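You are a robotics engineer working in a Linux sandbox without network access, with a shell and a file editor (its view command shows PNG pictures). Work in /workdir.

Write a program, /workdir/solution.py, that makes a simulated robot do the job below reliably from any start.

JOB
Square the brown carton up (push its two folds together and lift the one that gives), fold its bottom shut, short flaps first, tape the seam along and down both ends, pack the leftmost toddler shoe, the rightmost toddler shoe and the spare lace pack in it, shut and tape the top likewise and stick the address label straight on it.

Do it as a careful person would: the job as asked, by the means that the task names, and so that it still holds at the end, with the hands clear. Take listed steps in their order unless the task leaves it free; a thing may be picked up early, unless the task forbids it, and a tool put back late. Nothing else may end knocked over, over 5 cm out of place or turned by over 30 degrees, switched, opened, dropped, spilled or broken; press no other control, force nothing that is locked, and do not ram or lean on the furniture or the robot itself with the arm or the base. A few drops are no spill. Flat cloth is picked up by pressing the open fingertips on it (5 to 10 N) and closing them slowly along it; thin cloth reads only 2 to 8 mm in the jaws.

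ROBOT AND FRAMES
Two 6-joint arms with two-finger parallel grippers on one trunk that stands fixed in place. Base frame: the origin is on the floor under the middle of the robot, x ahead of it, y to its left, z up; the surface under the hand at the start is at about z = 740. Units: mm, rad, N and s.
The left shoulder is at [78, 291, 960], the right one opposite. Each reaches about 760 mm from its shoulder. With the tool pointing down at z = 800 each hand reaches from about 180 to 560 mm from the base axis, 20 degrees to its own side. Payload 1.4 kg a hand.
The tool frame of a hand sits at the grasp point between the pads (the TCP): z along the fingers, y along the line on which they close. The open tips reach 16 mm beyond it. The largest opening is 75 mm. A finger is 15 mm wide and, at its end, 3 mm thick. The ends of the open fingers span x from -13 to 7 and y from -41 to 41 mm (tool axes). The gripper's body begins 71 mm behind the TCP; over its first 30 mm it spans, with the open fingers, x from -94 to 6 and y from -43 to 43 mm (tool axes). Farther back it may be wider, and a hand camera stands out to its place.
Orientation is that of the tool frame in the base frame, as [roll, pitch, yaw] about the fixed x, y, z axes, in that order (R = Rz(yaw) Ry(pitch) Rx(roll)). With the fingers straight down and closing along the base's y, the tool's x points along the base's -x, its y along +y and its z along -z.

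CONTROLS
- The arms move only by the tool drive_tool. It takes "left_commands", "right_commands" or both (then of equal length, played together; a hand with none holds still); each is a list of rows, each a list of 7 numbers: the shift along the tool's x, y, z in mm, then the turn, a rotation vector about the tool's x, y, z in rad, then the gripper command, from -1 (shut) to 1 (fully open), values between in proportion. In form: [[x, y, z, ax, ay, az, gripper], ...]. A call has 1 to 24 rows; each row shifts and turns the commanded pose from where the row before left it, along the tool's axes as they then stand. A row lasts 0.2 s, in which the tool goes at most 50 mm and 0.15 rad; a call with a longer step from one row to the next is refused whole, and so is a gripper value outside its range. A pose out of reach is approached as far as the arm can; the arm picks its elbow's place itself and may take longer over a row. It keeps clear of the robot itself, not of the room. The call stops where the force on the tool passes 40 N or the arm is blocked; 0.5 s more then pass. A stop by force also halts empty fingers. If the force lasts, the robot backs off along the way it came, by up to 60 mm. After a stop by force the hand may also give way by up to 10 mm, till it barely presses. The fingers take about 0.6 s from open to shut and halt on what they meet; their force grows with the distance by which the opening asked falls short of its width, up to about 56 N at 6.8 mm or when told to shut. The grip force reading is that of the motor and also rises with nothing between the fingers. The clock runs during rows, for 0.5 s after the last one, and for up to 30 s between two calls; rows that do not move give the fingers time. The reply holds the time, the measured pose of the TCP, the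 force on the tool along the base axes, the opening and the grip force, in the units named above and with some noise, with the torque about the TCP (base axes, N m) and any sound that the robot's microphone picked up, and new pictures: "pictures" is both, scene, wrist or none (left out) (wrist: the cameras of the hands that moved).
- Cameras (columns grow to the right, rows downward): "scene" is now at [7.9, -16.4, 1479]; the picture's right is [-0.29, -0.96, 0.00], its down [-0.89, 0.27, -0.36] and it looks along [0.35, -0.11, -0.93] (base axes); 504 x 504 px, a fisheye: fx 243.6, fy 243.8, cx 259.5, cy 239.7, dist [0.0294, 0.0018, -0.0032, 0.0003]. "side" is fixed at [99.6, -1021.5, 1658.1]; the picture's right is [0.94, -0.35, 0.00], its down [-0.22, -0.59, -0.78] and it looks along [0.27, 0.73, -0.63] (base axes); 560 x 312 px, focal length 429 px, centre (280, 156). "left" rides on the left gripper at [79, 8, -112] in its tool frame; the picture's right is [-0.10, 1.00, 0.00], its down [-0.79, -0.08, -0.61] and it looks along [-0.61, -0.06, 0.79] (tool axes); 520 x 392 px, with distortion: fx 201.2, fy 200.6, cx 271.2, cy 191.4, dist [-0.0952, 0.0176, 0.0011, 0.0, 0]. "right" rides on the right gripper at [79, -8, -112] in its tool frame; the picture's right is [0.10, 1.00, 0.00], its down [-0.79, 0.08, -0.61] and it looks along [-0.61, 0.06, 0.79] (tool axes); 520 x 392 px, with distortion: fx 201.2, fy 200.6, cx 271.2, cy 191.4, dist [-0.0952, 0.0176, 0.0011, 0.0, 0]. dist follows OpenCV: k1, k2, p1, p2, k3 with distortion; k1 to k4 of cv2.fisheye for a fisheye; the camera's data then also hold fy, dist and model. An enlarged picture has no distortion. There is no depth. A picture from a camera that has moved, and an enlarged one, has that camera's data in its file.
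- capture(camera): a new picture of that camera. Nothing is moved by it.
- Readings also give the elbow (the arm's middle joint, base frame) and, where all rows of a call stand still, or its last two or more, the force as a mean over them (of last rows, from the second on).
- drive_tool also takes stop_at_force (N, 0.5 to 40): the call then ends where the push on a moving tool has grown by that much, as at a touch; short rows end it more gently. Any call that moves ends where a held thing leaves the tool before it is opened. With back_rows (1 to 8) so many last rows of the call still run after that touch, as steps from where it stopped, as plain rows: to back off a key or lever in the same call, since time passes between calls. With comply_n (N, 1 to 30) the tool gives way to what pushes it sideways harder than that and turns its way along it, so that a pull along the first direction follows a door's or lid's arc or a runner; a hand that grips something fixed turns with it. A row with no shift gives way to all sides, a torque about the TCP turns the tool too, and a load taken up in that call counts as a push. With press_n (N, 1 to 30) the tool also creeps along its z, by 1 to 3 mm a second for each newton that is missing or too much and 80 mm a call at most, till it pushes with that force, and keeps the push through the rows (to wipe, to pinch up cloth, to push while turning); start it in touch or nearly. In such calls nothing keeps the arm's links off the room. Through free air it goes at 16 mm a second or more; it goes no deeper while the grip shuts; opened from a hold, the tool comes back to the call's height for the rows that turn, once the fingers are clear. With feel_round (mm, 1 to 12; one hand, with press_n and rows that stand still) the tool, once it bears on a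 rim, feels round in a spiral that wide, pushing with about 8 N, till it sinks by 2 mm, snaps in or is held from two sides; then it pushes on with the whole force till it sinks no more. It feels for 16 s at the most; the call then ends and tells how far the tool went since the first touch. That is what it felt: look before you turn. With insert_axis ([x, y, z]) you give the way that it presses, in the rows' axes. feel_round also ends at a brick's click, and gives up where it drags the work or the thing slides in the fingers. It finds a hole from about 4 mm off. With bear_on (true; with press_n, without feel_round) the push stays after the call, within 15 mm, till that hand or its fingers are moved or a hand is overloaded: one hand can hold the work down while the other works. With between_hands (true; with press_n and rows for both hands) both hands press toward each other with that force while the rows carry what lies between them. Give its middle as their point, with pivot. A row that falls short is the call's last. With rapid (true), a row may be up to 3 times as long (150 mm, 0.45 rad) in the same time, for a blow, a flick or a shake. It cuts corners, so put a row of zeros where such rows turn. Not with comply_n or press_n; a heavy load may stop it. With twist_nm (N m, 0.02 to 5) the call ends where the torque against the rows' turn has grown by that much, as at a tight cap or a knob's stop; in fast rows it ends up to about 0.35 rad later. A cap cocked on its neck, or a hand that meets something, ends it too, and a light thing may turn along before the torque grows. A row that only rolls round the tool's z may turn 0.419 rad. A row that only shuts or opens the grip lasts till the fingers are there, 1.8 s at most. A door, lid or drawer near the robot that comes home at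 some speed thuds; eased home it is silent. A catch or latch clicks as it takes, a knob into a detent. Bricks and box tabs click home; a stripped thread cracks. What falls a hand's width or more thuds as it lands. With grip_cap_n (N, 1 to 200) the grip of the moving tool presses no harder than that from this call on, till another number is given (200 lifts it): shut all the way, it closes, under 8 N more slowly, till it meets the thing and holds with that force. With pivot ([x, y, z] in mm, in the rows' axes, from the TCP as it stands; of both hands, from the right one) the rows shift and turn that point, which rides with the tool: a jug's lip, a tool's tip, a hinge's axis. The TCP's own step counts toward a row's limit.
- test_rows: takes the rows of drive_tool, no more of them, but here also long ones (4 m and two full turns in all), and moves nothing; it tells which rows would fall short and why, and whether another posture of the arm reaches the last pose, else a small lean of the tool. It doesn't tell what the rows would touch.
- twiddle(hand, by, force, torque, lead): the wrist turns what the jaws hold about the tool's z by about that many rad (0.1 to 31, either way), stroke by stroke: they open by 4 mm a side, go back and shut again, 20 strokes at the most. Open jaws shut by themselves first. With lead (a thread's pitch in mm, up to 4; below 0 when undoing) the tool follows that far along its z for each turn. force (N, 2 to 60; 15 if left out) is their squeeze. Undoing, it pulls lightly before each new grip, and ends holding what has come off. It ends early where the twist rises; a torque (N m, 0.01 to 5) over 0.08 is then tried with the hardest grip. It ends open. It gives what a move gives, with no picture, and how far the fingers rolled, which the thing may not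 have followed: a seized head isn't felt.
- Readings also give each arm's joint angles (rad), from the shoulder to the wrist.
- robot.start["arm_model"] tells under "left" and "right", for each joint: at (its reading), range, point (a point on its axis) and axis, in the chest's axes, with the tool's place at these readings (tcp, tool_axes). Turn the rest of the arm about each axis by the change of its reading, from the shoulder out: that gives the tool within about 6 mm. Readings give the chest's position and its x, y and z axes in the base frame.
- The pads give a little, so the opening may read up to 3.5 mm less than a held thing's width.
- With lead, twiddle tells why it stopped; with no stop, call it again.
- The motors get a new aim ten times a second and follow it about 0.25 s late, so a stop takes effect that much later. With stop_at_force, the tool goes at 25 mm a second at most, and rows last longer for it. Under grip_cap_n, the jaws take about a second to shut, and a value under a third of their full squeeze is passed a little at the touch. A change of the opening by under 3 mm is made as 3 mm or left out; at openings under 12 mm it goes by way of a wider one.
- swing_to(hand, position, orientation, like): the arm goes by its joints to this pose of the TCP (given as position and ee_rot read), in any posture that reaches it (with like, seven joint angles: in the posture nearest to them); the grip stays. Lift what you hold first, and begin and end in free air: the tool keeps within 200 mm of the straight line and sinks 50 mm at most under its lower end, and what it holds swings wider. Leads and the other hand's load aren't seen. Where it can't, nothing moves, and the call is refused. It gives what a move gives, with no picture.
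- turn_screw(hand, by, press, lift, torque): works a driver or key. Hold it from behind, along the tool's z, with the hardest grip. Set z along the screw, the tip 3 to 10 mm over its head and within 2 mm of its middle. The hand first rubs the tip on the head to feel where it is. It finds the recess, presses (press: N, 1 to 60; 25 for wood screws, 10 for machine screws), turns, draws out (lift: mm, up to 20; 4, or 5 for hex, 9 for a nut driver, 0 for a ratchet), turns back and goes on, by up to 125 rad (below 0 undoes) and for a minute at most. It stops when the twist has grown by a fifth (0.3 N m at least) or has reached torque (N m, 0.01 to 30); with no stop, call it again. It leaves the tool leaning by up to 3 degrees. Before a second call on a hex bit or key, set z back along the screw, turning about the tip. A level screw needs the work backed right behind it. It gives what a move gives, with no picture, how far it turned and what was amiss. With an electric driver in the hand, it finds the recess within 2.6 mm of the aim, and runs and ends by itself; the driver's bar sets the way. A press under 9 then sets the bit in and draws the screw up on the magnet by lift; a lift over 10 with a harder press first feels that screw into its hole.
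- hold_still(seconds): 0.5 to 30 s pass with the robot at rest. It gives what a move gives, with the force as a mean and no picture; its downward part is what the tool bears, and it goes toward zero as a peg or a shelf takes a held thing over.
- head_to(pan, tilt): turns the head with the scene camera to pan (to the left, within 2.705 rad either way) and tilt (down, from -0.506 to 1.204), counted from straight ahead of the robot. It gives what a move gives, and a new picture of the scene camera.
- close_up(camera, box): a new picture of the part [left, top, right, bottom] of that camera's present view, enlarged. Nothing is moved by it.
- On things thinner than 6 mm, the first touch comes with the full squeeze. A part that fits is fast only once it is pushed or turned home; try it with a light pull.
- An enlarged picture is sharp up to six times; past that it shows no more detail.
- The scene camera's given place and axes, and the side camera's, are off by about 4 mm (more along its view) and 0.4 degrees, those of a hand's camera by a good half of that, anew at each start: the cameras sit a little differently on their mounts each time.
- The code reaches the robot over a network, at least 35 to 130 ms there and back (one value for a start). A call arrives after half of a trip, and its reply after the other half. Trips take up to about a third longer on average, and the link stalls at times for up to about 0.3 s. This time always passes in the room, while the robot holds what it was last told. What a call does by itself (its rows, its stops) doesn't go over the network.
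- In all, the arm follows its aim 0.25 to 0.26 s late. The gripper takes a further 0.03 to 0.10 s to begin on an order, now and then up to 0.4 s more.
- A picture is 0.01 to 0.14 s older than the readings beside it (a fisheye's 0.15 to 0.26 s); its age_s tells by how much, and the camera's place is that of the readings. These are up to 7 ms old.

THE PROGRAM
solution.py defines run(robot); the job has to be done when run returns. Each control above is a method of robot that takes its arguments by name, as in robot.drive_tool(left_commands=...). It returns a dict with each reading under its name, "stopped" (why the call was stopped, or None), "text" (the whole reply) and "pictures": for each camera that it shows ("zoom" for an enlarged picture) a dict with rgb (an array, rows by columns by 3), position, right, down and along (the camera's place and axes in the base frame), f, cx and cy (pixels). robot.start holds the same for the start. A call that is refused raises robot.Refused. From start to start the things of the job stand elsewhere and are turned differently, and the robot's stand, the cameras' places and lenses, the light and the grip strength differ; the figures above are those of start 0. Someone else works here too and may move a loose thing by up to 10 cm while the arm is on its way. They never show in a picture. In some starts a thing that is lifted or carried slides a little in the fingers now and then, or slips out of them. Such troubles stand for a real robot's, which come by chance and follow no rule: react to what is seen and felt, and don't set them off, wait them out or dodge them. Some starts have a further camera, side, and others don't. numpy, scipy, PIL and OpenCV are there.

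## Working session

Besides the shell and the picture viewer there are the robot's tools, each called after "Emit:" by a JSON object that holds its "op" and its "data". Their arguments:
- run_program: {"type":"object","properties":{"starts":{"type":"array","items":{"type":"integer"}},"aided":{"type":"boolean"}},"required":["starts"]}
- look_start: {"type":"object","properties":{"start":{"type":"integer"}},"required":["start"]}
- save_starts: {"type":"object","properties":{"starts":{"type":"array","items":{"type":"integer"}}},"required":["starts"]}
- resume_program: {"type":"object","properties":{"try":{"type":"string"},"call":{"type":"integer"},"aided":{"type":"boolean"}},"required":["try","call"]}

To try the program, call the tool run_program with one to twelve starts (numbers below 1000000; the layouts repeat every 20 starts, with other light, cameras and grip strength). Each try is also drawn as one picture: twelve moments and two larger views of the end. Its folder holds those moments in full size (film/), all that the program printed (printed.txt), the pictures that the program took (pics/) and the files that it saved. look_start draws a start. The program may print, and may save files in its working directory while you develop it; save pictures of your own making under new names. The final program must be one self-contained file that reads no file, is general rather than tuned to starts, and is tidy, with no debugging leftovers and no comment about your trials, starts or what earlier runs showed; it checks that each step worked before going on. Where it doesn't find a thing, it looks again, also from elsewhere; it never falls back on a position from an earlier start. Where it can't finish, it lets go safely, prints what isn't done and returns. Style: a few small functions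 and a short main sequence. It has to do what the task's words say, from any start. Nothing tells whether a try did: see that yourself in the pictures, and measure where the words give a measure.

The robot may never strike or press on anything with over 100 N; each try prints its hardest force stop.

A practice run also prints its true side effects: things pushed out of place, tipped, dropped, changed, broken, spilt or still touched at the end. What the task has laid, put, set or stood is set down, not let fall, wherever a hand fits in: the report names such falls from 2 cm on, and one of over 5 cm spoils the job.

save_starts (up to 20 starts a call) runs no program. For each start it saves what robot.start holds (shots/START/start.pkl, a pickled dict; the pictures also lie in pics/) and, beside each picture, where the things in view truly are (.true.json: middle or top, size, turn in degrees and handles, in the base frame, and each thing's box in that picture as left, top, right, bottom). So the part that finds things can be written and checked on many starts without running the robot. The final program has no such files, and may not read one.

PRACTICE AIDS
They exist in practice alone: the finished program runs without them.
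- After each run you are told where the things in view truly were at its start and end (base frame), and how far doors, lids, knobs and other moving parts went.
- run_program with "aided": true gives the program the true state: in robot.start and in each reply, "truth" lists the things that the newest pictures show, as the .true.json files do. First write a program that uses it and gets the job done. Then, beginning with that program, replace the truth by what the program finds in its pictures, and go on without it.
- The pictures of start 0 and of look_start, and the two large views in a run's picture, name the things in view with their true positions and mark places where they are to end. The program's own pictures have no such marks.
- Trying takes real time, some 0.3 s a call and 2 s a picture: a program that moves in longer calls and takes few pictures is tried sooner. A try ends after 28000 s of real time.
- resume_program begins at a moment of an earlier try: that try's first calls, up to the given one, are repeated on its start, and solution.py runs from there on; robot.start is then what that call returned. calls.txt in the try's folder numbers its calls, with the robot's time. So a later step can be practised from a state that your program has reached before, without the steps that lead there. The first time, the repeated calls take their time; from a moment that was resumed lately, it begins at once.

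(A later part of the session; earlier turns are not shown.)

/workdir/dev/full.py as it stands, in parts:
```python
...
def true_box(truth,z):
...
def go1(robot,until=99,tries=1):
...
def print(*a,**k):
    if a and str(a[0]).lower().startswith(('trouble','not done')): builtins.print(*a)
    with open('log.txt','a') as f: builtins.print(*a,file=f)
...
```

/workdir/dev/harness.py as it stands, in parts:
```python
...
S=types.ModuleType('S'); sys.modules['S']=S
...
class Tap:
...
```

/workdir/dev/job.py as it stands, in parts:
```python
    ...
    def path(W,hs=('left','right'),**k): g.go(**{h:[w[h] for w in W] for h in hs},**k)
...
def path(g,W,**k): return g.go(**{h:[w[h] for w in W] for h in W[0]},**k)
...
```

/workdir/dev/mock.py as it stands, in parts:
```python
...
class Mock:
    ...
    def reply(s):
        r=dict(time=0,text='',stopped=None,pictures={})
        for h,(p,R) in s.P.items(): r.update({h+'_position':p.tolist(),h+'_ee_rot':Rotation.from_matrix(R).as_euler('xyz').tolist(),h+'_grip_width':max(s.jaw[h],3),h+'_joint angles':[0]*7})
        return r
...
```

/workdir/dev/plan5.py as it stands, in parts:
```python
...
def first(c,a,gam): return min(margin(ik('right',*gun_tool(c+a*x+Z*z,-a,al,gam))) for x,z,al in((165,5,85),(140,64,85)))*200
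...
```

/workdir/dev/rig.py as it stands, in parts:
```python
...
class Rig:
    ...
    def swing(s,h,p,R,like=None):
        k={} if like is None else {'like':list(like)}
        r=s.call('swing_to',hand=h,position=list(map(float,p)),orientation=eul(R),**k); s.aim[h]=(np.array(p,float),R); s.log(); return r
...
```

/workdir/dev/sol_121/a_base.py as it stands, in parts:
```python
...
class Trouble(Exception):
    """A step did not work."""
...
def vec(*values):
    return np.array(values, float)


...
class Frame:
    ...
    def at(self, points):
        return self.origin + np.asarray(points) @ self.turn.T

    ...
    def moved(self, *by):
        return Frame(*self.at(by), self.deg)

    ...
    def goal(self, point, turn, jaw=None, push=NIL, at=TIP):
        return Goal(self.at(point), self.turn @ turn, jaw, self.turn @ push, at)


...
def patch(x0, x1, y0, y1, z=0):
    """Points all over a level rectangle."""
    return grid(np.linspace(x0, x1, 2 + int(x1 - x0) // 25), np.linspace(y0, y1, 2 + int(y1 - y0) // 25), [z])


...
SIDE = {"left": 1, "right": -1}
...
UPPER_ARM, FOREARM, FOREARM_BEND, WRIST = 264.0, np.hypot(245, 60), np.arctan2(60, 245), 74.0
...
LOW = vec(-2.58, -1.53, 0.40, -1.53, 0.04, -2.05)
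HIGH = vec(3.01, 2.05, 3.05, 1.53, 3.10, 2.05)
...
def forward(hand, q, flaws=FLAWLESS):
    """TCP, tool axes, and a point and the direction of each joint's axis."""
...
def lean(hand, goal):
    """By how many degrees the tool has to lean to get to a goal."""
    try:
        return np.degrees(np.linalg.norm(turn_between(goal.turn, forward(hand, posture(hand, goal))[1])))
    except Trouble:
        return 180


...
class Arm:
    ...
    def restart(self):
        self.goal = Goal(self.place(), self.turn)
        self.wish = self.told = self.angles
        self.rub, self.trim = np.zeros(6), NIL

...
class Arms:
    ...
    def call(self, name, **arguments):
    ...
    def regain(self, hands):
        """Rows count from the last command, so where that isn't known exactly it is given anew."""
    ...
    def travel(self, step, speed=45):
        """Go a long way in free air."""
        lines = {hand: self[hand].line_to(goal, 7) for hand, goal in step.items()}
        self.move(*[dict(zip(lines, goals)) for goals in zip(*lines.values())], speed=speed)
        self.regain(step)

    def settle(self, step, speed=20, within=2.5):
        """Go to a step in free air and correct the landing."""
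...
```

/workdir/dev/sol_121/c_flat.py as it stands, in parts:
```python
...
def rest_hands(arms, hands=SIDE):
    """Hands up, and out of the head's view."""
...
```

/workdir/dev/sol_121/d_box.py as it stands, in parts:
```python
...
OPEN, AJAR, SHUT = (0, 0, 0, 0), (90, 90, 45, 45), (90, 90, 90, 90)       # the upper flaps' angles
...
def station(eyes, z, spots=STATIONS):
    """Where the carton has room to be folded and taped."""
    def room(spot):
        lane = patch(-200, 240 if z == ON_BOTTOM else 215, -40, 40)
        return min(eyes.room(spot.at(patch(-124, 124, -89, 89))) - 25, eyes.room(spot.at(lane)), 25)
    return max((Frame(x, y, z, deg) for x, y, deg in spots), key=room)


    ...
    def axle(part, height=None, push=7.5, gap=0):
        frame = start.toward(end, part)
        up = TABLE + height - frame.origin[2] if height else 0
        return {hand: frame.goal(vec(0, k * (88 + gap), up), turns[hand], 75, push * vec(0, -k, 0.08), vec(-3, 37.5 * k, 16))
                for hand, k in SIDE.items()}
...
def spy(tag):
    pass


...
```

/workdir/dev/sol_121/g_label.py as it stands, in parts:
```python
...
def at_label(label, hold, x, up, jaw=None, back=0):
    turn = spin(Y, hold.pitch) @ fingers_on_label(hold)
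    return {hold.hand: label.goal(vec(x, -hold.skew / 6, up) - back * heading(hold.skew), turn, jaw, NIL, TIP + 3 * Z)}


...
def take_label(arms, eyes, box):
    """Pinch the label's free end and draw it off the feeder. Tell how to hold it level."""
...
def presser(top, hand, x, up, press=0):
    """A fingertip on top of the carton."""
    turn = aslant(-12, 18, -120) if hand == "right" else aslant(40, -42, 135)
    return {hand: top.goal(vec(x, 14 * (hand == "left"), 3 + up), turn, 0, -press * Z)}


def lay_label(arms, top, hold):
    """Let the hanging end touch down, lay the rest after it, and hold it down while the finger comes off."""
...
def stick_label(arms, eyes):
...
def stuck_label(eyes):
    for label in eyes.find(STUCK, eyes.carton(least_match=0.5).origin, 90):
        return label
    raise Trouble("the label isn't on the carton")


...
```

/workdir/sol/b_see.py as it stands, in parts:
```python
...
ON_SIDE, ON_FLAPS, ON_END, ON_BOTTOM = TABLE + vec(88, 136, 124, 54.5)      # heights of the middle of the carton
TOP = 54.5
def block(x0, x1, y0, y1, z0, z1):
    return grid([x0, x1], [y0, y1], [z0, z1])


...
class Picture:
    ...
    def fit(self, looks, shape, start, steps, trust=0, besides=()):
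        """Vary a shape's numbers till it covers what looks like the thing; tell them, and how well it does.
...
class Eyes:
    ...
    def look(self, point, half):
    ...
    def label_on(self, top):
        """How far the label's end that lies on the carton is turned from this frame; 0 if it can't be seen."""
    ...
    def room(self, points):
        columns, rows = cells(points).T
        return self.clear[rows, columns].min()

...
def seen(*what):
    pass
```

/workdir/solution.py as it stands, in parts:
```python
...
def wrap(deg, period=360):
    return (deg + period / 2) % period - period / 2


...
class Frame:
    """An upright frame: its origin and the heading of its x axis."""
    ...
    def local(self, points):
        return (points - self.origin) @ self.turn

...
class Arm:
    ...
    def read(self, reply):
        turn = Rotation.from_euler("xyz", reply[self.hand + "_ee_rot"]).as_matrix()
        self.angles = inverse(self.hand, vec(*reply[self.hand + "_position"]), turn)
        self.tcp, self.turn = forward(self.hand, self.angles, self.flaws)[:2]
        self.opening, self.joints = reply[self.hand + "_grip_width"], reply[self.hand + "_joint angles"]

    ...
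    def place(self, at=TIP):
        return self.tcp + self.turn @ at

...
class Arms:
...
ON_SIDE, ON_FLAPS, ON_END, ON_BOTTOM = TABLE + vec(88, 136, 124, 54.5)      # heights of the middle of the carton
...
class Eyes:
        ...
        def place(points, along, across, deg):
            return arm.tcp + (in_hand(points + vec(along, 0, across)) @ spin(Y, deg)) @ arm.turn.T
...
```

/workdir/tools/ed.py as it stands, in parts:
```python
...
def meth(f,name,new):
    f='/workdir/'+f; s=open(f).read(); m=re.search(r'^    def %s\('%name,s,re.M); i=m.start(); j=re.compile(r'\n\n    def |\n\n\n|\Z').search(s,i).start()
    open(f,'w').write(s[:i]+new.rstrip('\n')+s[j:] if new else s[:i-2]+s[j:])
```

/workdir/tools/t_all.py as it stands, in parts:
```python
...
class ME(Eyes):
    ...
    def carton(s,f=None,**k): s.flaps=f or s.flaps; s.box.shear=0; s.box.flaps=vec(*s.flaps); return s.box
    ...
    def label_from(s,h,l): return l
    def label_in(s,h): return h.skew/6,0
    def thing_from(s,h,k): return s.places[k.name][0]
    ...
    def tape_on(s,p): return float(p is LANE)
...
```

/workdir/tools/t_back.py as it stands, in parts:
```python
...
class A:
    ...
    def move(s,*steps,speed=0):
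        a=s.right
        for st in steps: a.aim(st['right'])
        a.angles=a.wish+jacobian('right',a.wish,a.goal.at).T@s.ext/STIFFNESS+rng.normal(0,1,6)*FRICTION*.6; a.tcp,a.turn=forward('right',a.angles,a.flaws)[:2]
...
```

View /workdir/v/a.png

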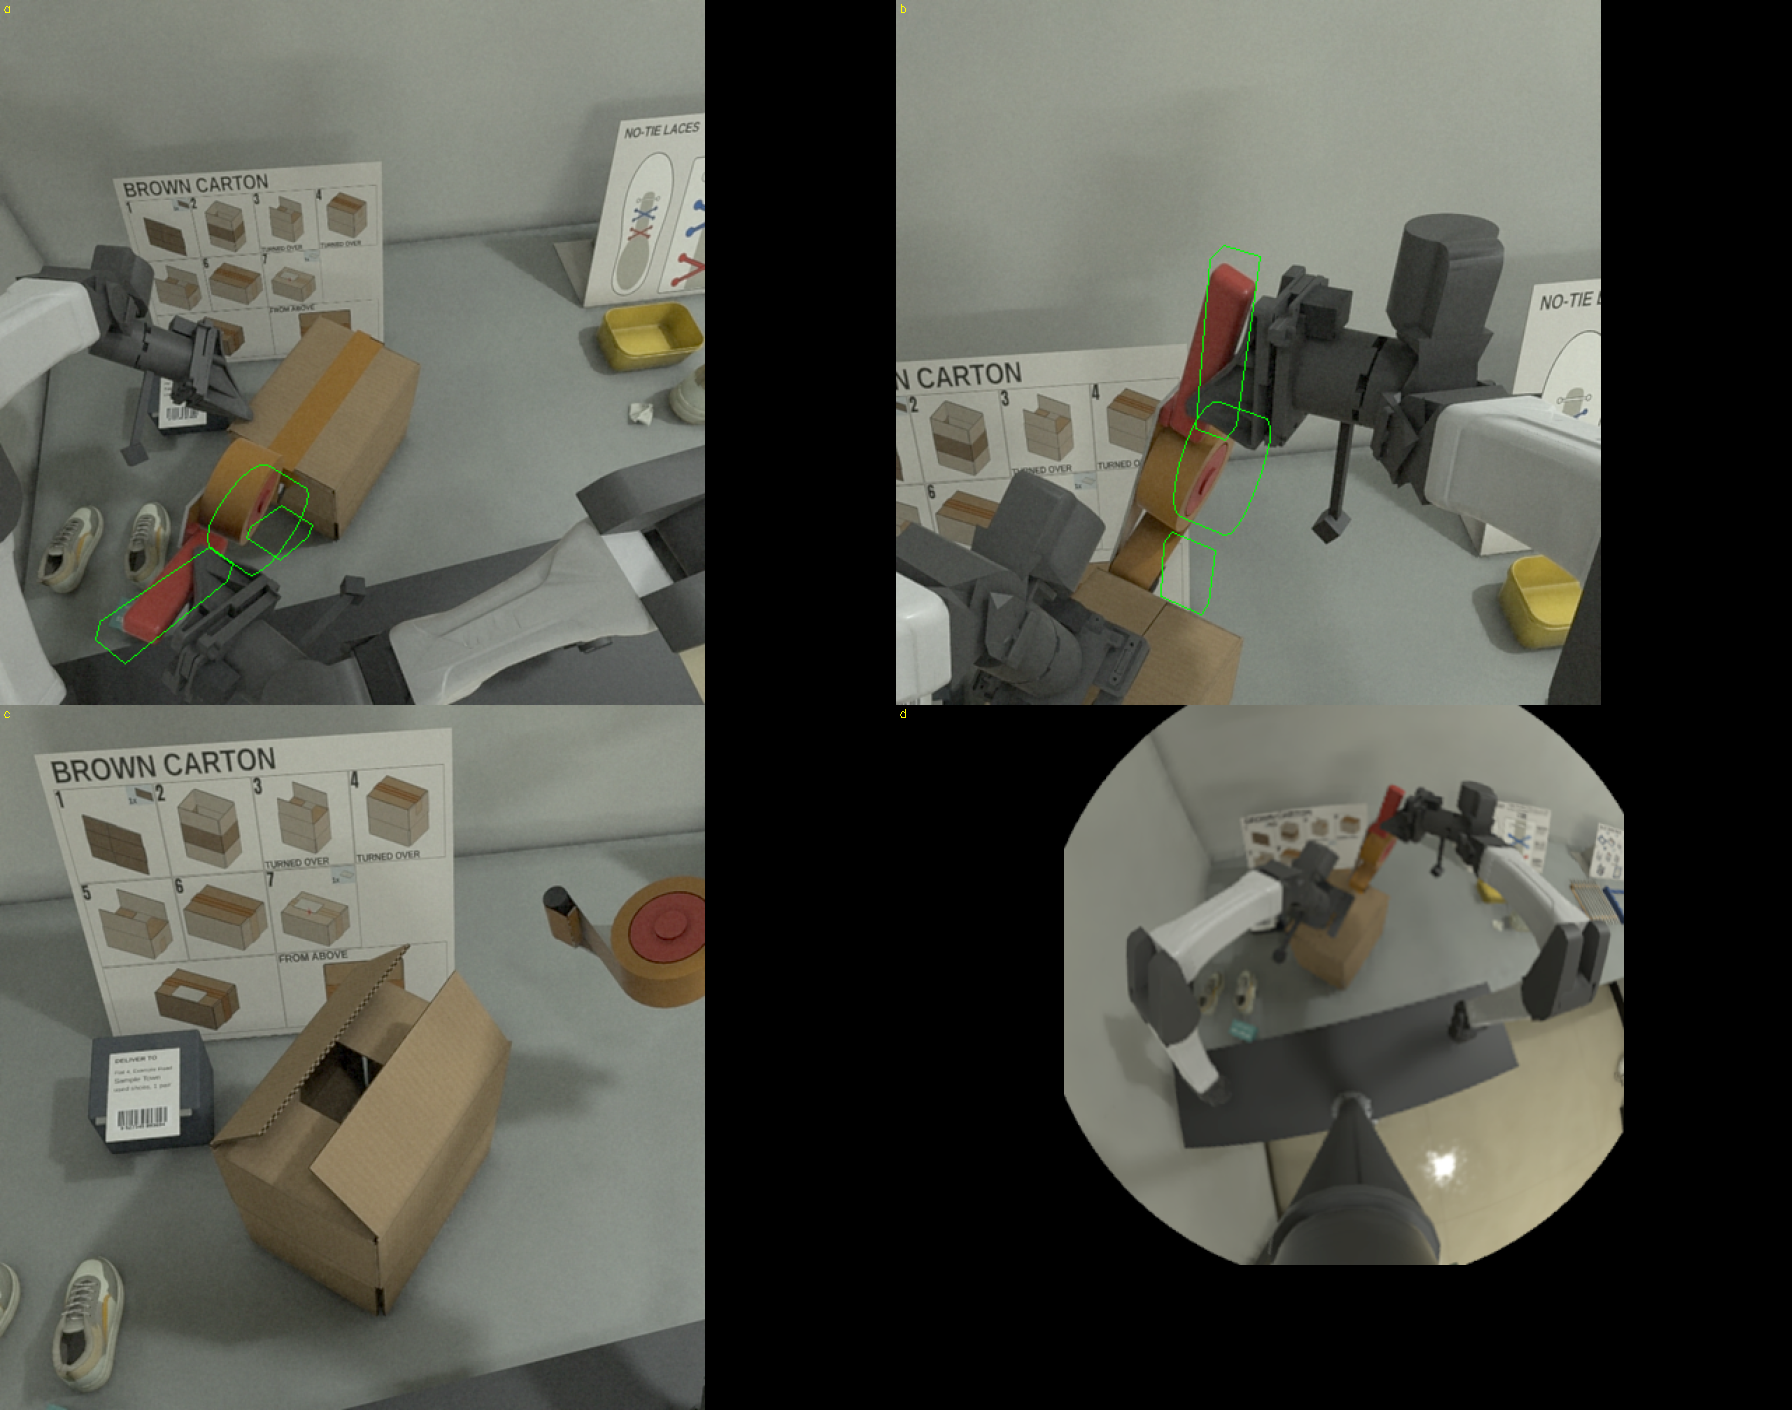

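```bash
cd /workdir; tools/e <<'E'
sub(A,'''    """A step did not work."""
''','''    """A step did not work."""


class Shortfall(Trouble):
    """An arm stopped short of its goal, at a limit of its own."""
''')
sub(A,'LOW = vec(-2.58, -1.53, 0.40,','LOW = vec(-2.58, -1.53, 0.48,')
sub(A,'''                raise Trouble(reply["stopped"] or "an arm fell short")
''','''                self.regain([hand for hand in rows if self[hand].elbow < FOREARM_BEND])       # it is bent the wrong way
                raise Trouble(reply["stopped"]) if reply["stopped"] else Shortfall("an arm fell short")
''')
sub(A,'''self.opening, self.joints = reply[self.hand + "_grip_width"], reply[self.hand + "_joint angles"]''','''self.opening, self.elbow = reply[self.hand + "_grip_width"], reply[self.hand + "_joint angles"][3]''')
sub(A,'like=list(self[hand].joints),','like=np.insert(self[hand].told, 2, 0).tolist(),')
sub(D,'def turn_on_end(arms, eyes):','def swing_round(arms, eyes):')
sub(D,'''    arms.move(axle(1, None, 0), axle(1, None, 0, 10), axle(1, 245, 0, 25), speed=8)
    arms.move(axle(1, 290, 0, 40))
    rest_hands(arms)
    eyes.box = spot
    eyes.carton(OPEN)
    if eyes.tape_on(patch(-120, -60, -8, 8, 124)) > 0.7:
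        eyes.box = station(eyes, ON_FLAPS)
        raise Trouble("the carton hasn't swung round")
''','''    eyes.box = spot
    arms.move(axle(1, None, 0), axle(1, None, 0, 10), axle(0.9, 245, 0, 25), speed=8)
    arms.move(axle(0.7, 290, 0, 40))


def turn_on_end(arms, eyes):
    if eyes.box.origin[2] == ON_FLAPS:
        swing_round(arms, eyes)
    rest_hands(arms)
    eyes.carton(OPEN)
    if eyes.tape_on(patch(-120, -60, -8, 8, 124)) > 0.7:
        eyes.box = station(eyes, ON_FLAPS)
        raise Trouble("the carton hasn't swung round")
''')
sub(T,'''        self.arms.move(self.goal(x, z, pitch, push, 0, yaw), speed=speed)
''','''        with suppress(Shortfall):       # the gun can't leave before the tape is cut
            self.arms.move(self.goal(x, z, pitch, push, 0, yaw), speed=speed)
''')
sub(T,'''        self.at = self.at + off * across @ arm.turn
''','''        if abs(off) > 23 + 7 * eyes.failures:
            raise Trouble("the tape gun has turned in the fingers")
        self.at = self.at + off * across @ arm.turn
''')
sub(B,'''        """How far the label's end that lies on the carton is turned from this frame; 0 if it can't be seen."""
        picture, near_end = self.look(top.origin, 60), top.at(block(-150, 5, -130, 130, 0, 25))''','''        """How askew the far end of a label lies that is being laid down at this frame; 0 if it can't be seen."""
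        picture, near_end = self.look(top.origin, 70), top.at(block(-150, 5, -130, 130, 0, 25))''')
sub(B,'vec(55, 0, 0), vec(8, 10, 4), trust=3','vec(48, 0, 0), vec(8, 10, 4), trust=3')
sub(B,'return fit[2] * (match > 0.6)','return (top.deg + fit[2] - self.box.deg) * (match > 0.55)')
sub(G,'''    top = eyes.box.moved(0, -41 - aside + (hold.skew - deg) / 6, TOP)
    return top, hold._replace(skew=hold.skew - deg, pitch=38 + abs(hold.skew) / 6)
''','''    hold = hold._replace(skew=hold.skew - deg, pitch=38 + abs(hold.skew) / 6)
    tops = [eyes.box.moved(off / 2, off - 41, TOP).turned(-askew).moved(0, hold.skew / 6 - aside, 0) for off in range(0, 33, 8)]
    return min(tops[hold.hand == "right":], key=lambda top: max(1, lean(hold.hand, laying(top, hold)[-1][hold.hand]))), hold
''')
sub(G,'''def true_up(arms, eyes, hold):
    """Show the label to the head, with the carton behind it. Tell where and how to hold it so that it lands straight."""''','''def laying(top, hold):
    """The hand's way down: the label's hanging end touches down, and the rest is laid after it."""
    ahead = 1.8 * (hold.pitch - 38)       # the steeper it hangs, the nearer to the hand its end comes down
    return [at_label(top, hold, x + ahead * min(1, (up - 15) / 70), up, 0)
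            for x, up in ((-9, 140), (-9, 112), (-10, 76), (-20, 54), (-30, 32), (-36, 15))]


def true_up(arms, eyes, hold, askew):
    """Show the label to the head, with the carton behind it. Tell where and how to hold it so that it lands straight,
    though it tends to land askew by so much, and so that the arm has room."""''')
fn(G,'lay_label','''def lay_label(arms, top, hold):
    above, hanging, *down = laying(top, hold)
    arms.travel(above, 20)
    arms.settle(hanging, speed=10)
    spy("label")
    arms.move(*down, speed=6)
    spy("label")


@contextmanager
def held_down(arms, top, hold):
    """The hand without the label keeps a fingertip on the carton meanwhile."""
    other = "right" if hold.hand == "left" else "left"
    arms.travel(presser(top, other, 45, 110))
    arms.settle(presser(top, other, 36, 30))
    arms.move(presser(top, other, 36, 0), presser(top, other, 36, 0, 8), speed=6)
    yield
    arms.move(presser(top, other, 36, 0), presser(top, other, 36, 25), speed=8)
    rest_hands(arms, [other])


def peel_label(arms, box, top, hold):
    with held_down(arms, box.moved(0, 52, TOP), hold):
        arms.move(*laying(top, hold)[::-1], speed=6)
    spy("label")


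def let_go_of_label(arms, top, hold):
    with held_down(arms, top, hold):
        arms.move(at_label(top, hold, -38, 20, 14), speed=4, wait=2)
        arms.move(at_label(top, hold, -45, 20, back=10), at_label(top, hold, -52, 28, back=42), speed=5)
        arms.move(at_label(top.moved(0, 30 * SIDE[hold.hand], 0), hold, -52, 60, back=50))
    rest_hands(arms)
    spy("label")
''')
fn(G,'stick_label','''def stick_label(arms, eyes):
    """As long as the label isn't pressed down, it can be peeled up and laid anew."""
    hold = take_label(arms, eyes, eyes.carton(SHUT))
    askew = -2.5 * (hold.hand == "right")       # held by a corner, it hangs twisted
    for may_peel in (True, True, False, False):
        top, turned = true_up(arms, eyes, hold, askew)
        lay_label(arms, top, turned)
        off = eyes.label_on(top)
        if abs(off) > 4.5 and may_peel:
            peel_label(arms, eyes.box, top, turned)
            askew += 0.8 * off
            eyes.carton(least_match=0.5)
            continue
        let_go_of_label(arms, top, turned)
        with suppress(Trouble):
            return stuck_label(eyes)
    raise Trouble("the label doesn't stay on the carton")
''')
sub(A,'from contextlib import suppress','from contextlib import contextmanager, suppress')
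E
sed -i "s/    def label_in(s,h): return h.skew\/6,0/    def label_in(s,h): return h.skew*.4,float(os.environ.get('DEG',0))\n    def label_on(s,t): s.nl=getattr(s,'nl',0)+1; return -8*(s.nl==1)/" tools/t_all.py; sed -i "s/h+'_joint angles':\[0\]\*7/h+'_joint angles':[1]*7/" dev/mock.py
(python3 tools/t_all.py 20,21 9 12 0 2 6 13 19 > /tmp/o1; DEG=-8 python3 tools/t_all.py 20,21 9 12 >> /tmp/o1 ) & time python3 tools/t_all.py all 8 19; wait; cat /tmp/o1
```

```text
lint done
8/2 ownbody-r -18@1 | 8/3 (316,-330,740,-90) lean-l 10@12 lean-r 10@27 | 8/10 lean-l 8@7 | 8/11 owncam-r -14@0 lean-r 9@0 | 8/12  g0/44/3         lean-l 12@7 | 8/13  g0/36/3         lean-l 11@7 | 8/14  g0/40/3         | 8/20 (390,-235,794,-55)('left', 0, 90, 0, 15)         hands -24@14 | 
19/3 (356,-178,740,-100) r-gun 2@16 | 19/11 owncam-r -11@0 | 19/12  g0/28/3                    | 19/13  g0/28/3                    | 19/14  g0/40/3                    | 19/17 lean-r 9@5 | 19/20 (445,-140,794,-45)('left', 0, 90, 0, 15)                    hands -24@14 | 
9/20 (430,-180,794,-48)('right', 60, -90, 36, 10)          owncam-r -14@34 lean-r 13@5 lean-l 11@11 | 
12/20 (430,-180,794,-48)('right', 60, -90, 36, 10)             owncam-r -14@34 lean-r 9@28 lean-l 11@11 | 
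0/20 (425,-85,794,-44)('left', -15, -90, 0, 34) hands -24@14 | 
2/20 (390,-235,794,-55)('left', -15, 90, 0, 15)   hands -25@14 | 
6/20 (410,-210,794,-51)('left', -30, -90, 0, 34)       hands -22@14 | 
13/20 (430,-180,794,-48)('left', 0, 90, 0, 15)              hands -24@14 | 
19/20 (445,-140,794,-45)('left', 0, 90, 0, 15)                    hands -24@14 | 
9/20 (430,-180,794,-48)('right', 60, -90, 36, 10)          owncam-r -13@34 lean-r 13@28 lean-l 11@11 | 
12/20 (430,-180,794,-48)('right', 60, -90, 36, 10)             owncam-r -13@34 lean-r 13@28 lean-l 11@11 | 
real	0m43.653s
user	0m43.391s
sys	0m0.040s
```

```bash
cd /workdir; tools/e <<'E'
sub(G,'''            eyes.carton(least_match=0.5)
            continue''','''            continue''')
sub(G,'box.moved(0, 52, TOP), hold','box.moved(55 * (hold.hand == "left"), 52, TOP), hold')
E
cat > dev/exp124.py <<'E'
import sys; sys.path.insert(0,'/workdir/dev')
from full import *
import builtins
def run(robot):
    tap=Tap(robot); arms=Arms(tap); print=builtins.print
    try: rest_hands(arms)
    except Trouble as t: print('TROUBLE',t)
    print(tap.n,arms.left.place(),arms.left.elbow,arms.right.place(),arms.astray); print(open('log.txt').read()[:1500])
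E
cat > dev/exp125.py <<'E'
import sys; sys.path.insert(0,'/workdir/dev')
from full import *
import builtins
def run(robot):
    d=go1(robot,3,3); a,e=d.arms,d.eyes; tube=e.box
    def fake():
        e.look(tube.origin,90); t=true_box(d.tap.pic['truth'],ON_SIDE); c=t['c']+87.5*t['b']*np.sign(t['b'][2])
        e.box=Frame(c[0]+28,c[1]+25,c[2]-TOP,-52)
    def true():
        return [(round(wrap(x['yaw']+90-e.box.deg,180)),*e.box.local(vec(*x['centre'])).round().astype(int).tolist()) for x in d.tap.pic['truth'] if x['name']=='address label']
    S.spy=lambda tag:None
    try:
        fake(); hold=take_label(a,e,e.box); fake(); askew=0
        for n in range(3):
            top,h=true_up(a,e,hold,askew); lay_label(a,top,h); off=e.label_on(top)
            builtins.print('skew %.0f askew %.1f top %s off %.1f'%(h.skew,askew,e.box.local(top.origin)[:2].round(),off),true())
            if n==2: break
            peel_label(a,e.box,top,h); askew+=.8*off; b=e.box; fake(); builtins.print('  peeled',true(),(e.box.origin-b.origin).round())
        let_go_of_label(a,top,h); e.look(e.box.origin,70); builtins.print('  end',true())
    except Trouble as t: builtins.print('TROUBLE',t)
E
cp dev/exp124.py solution.py
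```

```text
lint done
```

Emit:
{"op": "resume_program", "data": {"try": "121_start408", "call": 340}}

```text
start 408: the program ran to its end; ended at 648 s after 12 calls; force stops 0; side effects: none; picture: runs/124_start408/film.png
truly, at the start (base frame, mm): toddler shoe middle [606.0, -82.0, 771.0], turned -146.0 degrees; brown carton inside top [330.0, -186.0, 828.0], turned -149.0 degrees; toddler shoe middle [529.0, -128.0, 771.0], turned -152.0 degrees; spare lace pack middle [454.0, -3.0, 754.0], turned -85.0 degrees; address label middle [647.0, -244.0, 815.0], turned -149.0 degrees; brown carton left wall middle [383.0, -206.0, 749.0], turned to 2.0 degrees (shut 90.0, open 0.0); brown carton front top flap middle [402.0, -304.0, 742.0], turned to 0.0 degrees (shut 90.0, open 0.0); brown carton left top flap middle [430.0, -283.0, 749.0], turned to 0.0 degrees (shut 90.0, open 0.0); brown carton back wall middle [208.0, -313.0, 752.0], turned to 178.0 degrees (shut 90.0, open 0.0); brown carton back top flap middle [257.0, -393.0, 752.0], turned to 0.0 degrees (shut 90.0, open 0.0); brown carton front bottom flap middle [304.0, -144.0, 742.0], turned to 0.0 degrees (shut 90.0, open 0.0); brown carton left bottom flap middle [337.0, -129.0, 749.0], turned to 0.0 degrees (shut 90.0, open 0.0); brown carton back bottom flap middle [160.0, -233.0, 752.0], turned to 0.0 degrees (shut 90.0, open 0.0); label feeder middle [660.0, -266.0, 777.0], turned -149.0 degrees; carton leaflet middle [504.0, -634.0, 873.0], turned -149.0 degrees
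truly, at the end (base frame, mm): brown carton middle [335.0, -310.0, 863.0], turned 32.0 degrees; toddler shoe middle [606.0, -82.0, 771.0], turned -146.0 degrees; toddler shoe middle [529.0, -128.0, 771.0], turned -152.0 degrees; spare lace pack middle [454.0, -3.0, 754.0], turned -85.0 degrees; address label middle [647.0, -244.0, 815.0], turned -149.0 degrees; brown carton left top flap middle [358.0, -190.0, 985.0], turned to 0.5 degrees (shut 90.0, open 0.0); brown carton left wall middle [405.0, -267.0, 985.0], turned to 87.8 degrees (shut 90.0, open 0.0); brown carton back wall middle [483.0, -219.0, 864.0], turned to 92.2 degrees (shut 90.0, open 0.0); brown carton back top flap middle [433.0, -139.0, 864.0], turned to 0.8 degrees (shut 90.0, open 0.0); brown carton back bottom flap middle [473.0, -284.0, 862.0], turned to 90.3 degrees (shut 90.0, open 0.0); brown carton front bottom flap middle [398.0, -330.0, 865.0], turned to 90.2 degrees (shut 90.0, open 0.0); brown carton front top flap middle [286.0, -229.0, 863.0], turned to 1.0 degrees (shut 90.0, open 0.0); brown carton right top flap middle [366.0, -185.0, 743.0], turned to 1.1 degrees (shut 90.0, open 0.0); brown carton right wall middle [413.0, -262.0, 742.0], turned to 87.8 degrees (shut 90.0, open 0.0); label feeder middle [660.0, -266.0, 777.0], turned -149.0 degrees; red tape gun middle [63.0, -606.0, 769.0], turned 30.0 degrees
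truly, parts that move: brown carton left wall turns from 90 (shut) to 0 (open) degrees: 2 at the start, 2 to 87.8 on the way, 87.8 at the end; brown carton front top flap turns from 90 (shut) to 0 (open) degrees: 0 at the start, 0 to 1 on the way, 1 at the end; brown carton left top flap turns from 90 (shut) to 0 (open) degrees: 0 at the start, 0 to 0.5 on the way, 0.5 at the end; brown carton back wall turns from 90 (shut) to 0 (open) degrees: 178 at the start, 92.2 to 178 on the way, 92.2 at the end; brown carton back top flap turns from 90 (shut) to 0 (open) degrees: 0 at the start, 0 to 0.8 on the way, 0.8 at the end; brown carton front bottom flap turns from 90 (shut) to 0 (open) degrees: 0 at the start, 0 to 90.2 on the way, 90.2 at the end; brown carton left bottom flap turns from 90 (shut) to 0 (open) degrees: 0 at the start, 0 to 0 on the way, 0 at the end; brown carton back bottom flap turns from 90 (shut) to 0 (open) degrees: 0 at the start, 0 to 90.3 on the way, 90.3 at the end
TROUBLE the hands don't come clear
12 [ 485.1 -172.5 1052.9] 0.182 [ 271.4 -393.5 1060. ] {'right'}
   ! 1 left hand out of reach, approached as far as the arm can: row 1 (row 1: joint 3 at its end (1 is at the shoulder); short by 15.0 mm and 0.087 rad)
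   ! 2 left hand out of reach, approached as far as the arm can: row 1 (row 1: joint 3 at its end (1 is at the shoulder); short by 26.0 mm and 0.087 rad)
   ! 4 left hand out of reach, approached as far as the arm can: row 1 (row 1: joint 3 at its end (1 is at the shoulder); short by 16.0 mm and 0.087 rad)
   ! 5 left hand out of reach, approached as far as the arm can: row 1 (row 1: joint 3 at its end (1 is at the shoulder); short by 27.0 mm and 0.087 rad)
   ! 7 left hand out of reach, approached as far as the arm can: row 1 (row 1: joint 3 at its end (1 is at the shoulder); short by 14.0 mm and 0.07 rad)
   ! 8 left hand out of reach, approached as far as the arm can: row 1 (row 1: joint 3 at its end (1 is at the shoulder); short by 27.0 mm and 0.087 rad)
   ! 10 left hand out of reach, approached as far as the arm can: row 1 (row 1: joint 3 at its end (1 is at the shoulder); short by 16.0 mm and 0.087 rad)
   ! 11 left hand out of reach, approached as far as the arm can: row 1 (row 1: joint 3 at its end (1 is at the shoulder); short by 25.0 mm and 0.087 rad)
```

```bash
cd /workdir; tools/e <<'E'
sub(A,'''                for hand in rows:
                    self[hand].restart()
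                self.regain([hand for hand in rows if self[hand].elbow < FOREARM_BEND])       # it is bent the wrong way
''','''                for hand in rows:
                    self.recover(hand)
''')
meth(A,'regain','''    def swing(self, hand, q):
        tcp, turn = forward(hand, q)[:2]
        self.call("swing_to", hand=hand, position=tcp.tolist(), like=np.insert(q, 2, 0).tolist(),
                  orientation=Rotation.from_matrix(turn).as_euler("xyz").tolist())

    def recover(self, hand):
        """Go on from where an arm has stopped. An elbow that has gone past straight is swung back first."""
        if self[hand].elbow < FOREARM_BEND + 0.05:
            with suppress(Trouble):
                self.swing(hand, np.clip(self[hand].angles + vec(0, -0.3, 0.55, -0.25, 0, 0), LOW, HIGH))
        self[hand].restart()

    def regain(self, hands):
        """Rows count from the last command, so where that isn't known exactly it is given anew."""
        for hand in sorted(self.astray.intersection(hands)):
            with suppress(Trouble):
                self.swing(hand, self[hand].told)
                self.astray.remove(hand)
''')
E
grep -n "def swing" -B6 -A24 sol/a_base.py
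```

```text
lint done
318-                self.astray |= rows.keys()
319-            if reply["stopped"] or short > 32:
320-                for hand in rows:
321-                    self.recover(hand)
322-                raise Trouble(reply["stopped"]) if reply["stopped"] else Shortfall("an arm fell short")
323-
324:    def swing(self, hand, q):
325-        tcp, turn = forward(hand, q)[:2]
326-        self.call("swing_to", hand=hand, position=tcp.tolist(), like=np.insert(q, 2, 0).tolist(),
327-                  orientation=Rotation.from_matrix(turn).as_euler("xyz").tolist())
328-
329-    def recover(self, hand):
330-        """Go on from where an arm has stopped. An elbow that has gone past straight is swung back first."""
331-        if self[hand].elbow < FOREARM_BEND + 0.05:
332-            with suppress(Trouble):
333-                self.swing(hand, np.clip(self[hand].angles + vec(0, -0.3, 0.55, -0.25, 0, 0), LOW, HIGH))
334-        self[hand].restart()
335-
336-    def regain(self, hands):
337-        """Rows count from the last command, so where that isn't known exactly it is given anew."""
338-        for hand in sorted(self.astray.intersection(hands)):
339-            with suppress(Trouble):
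340-                self.swing(hand, self[hand].told)
341-                self.astray.remove(hand)
342-
343-    def move(self, *steps, speed=30, wait=0, trim=0):
344-        """Go through steps, each {hand: Goal}, at speed mm a row. With trim, what was missed at the end
345-        is made up for in the following moves, by so many newtons at most."""
346-        hands = [hand for hand in SIDE if any(hand in step for step in steps)]
347-        rows = {hand: [] for hand in hands}
348-        for hand in hands if not trim else ():
```

Emit:
{"op": "resume_program", "data": {"try": "121_start408", "call": 340}}

```text
start 408: the program ran to its end; ended at 650 s after 8 calls; force stops 0; side effects: none; picture: runs/125_start408/film.png
truly, at the start (base frame, mm): toddler shoe middle [606.0, -82.0, 771.0], turned -146.0 degrees; brown carton inside top [330.0, -186.0, 828.0], turned -149.0 degrees; toddler shoe middle [529.0, -128.0, 771.0], turned -152.0 degrees; spare lace pack middle [454.0, -3.0, 754.0], turned -85.0 degrees; address label middle [647.0, -244.0, 815.0], turned -149.0 degrees; brown carton left wall middle [383.0, -206.0, 749.0], turned to 2.0 degrees (shut 90.0, open 0.0); brown carton front top flap middle [402.0, -304.0, 742.0], turned to 0.0 degrees (shut 90.0, open 0.0); brown carton left top flap middle [430.0, -283.0, 749.0], turned to 0.0 degrees (shut 90.0, open 0.0); brown carton back wall middle [208.0, -313.0, 752.0], turned to 178.0 degrees (shut 90.0, open 0.0); brown carton back top flap middle [257.0, -393.0, 752.0], turned to 0.0 degrees (shut 90.0, open 0.0); brown carton front bottom flap middle [304.0, -144.0, 742.0], turned to 0.0 degrees (shut 90.0, open 0.0); brown carton left bottom flap middle [337.0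, -129.0, 749.0], turned to 0.0 degrees (shut 90.0, open 0.0); brown carton back bottom flap middle [160.0, -233.0, 752.0], turned to 0.0 degrees (shut 90.0, open 0.0); label feeder middle [660.0, -266.0, 777.0], turned -149.0 degrees; carton leaflet middle [504.0, -634.0, 873.0], turned -149.0 degrees
truly, at the end (base frame, mm): brown carton middle [335.0, -310.0, 863.0], turned 32.0 degrees; toddler shoe middle [606.0, -82.0, 771.0], turned -146.0 degrees; toddler shoe middle [529.0, -128.0, 771.0], turned -152.0 degrees; spare lace pack middle [454.0, -3.0, 754.0], turned -85.0 degrees; address label middle [647.0, -244.0, 815.0], turned -149.0 degrees; red tape gun middle [63.0, -606.0, 769.0], turned 30.0 degrees; brown carton front bottom flap middle [398.0, -330.0, 865.0], turned to 90.2 degrees (shut 90.0, open 0.0); brown carton left wall middle [405.0, -267.0, 985.0], turned to 87.8 degrees (shut 90.0, open 0.0); brown carton front top flap middle [286.0, -229.0, 863.0], turned to 1.0 degrees (shut 90.0, open 0.0); brown carton left top flap middle [358.0, -190.0, 985.0], turned to 0.5 degrees (shut 90.0, open 0.0); brown carton back bottom flap middle [473.0, -284.0, 862.0], turned to 90.3 degrees (shut 90.0, open 0.0); carton leaflet middle [504.0, -634.0, 873.0], turned -149.0 degrees
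truly, parts that move: brown carton left wall turns from 90 (shut) to 0 (open) degrees: 2 at the start, 2 to 87.8 on the way, 87.8 at the end; brown carton front top flap turns from 90 (shut) to 0 (open) degrees: 0 at the start, 0 to 1 on the way, 1 at the end; brown carton left top flap turns from 90 (shut) to 0 (open) degrees: 0 at the start, 0 to 0.5 on the way, 0.5 at the end; brown carton back wall turns from 90 (shut) to 0 (open) degrees: 178 at the start, 92.2 to 178 on the way, 92.2 at the end; brown carton back top flap turns from 90 (shut) to 0 (open) degrees: 0 at the start, 0 to 0.8 on the way, 0.8 at the end; brown carton front bottom flap turns from 90 (shut) to 0 (open) degrees: 0 at the start, 0 to 90.2 on the way, 90.2 at the end; brown carton left bottom flap turns from 90 (shut) to 0 (open) degrees: 0 at the start, 0 to 0 on the way, 0 at the end; brown carton back bottom flap turns from 90 (shut) to 0 (open) degrees: 0 at the start, 0 to 90.3 on the way, 90.3 at the end
8 [ 232.1  301.6 1030.2] 1.841 [ 158.1 -519.  1036.4] set()
   ! 1 left hand out of reach, approached as far as the arm can: row 1 (row 1: joint 3 at its end (1 is at the shoulder); short by 15.0 mm and 0.087 rad)
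   ! 2 left hand out of reach, approached as far as the arm can: row 1 (row 1: joint 3 at its end (1 is at the shoulder); short by 26.0 mm and 0.087 rad)
   ! 4 stopped in row 15 (left hand): the arm was blocked (hand on something outside); the commanded pose is now the measured one
```

```bash
cd /workdir; cp dev/exp125.py solution.py
```

```text
(no output)
```

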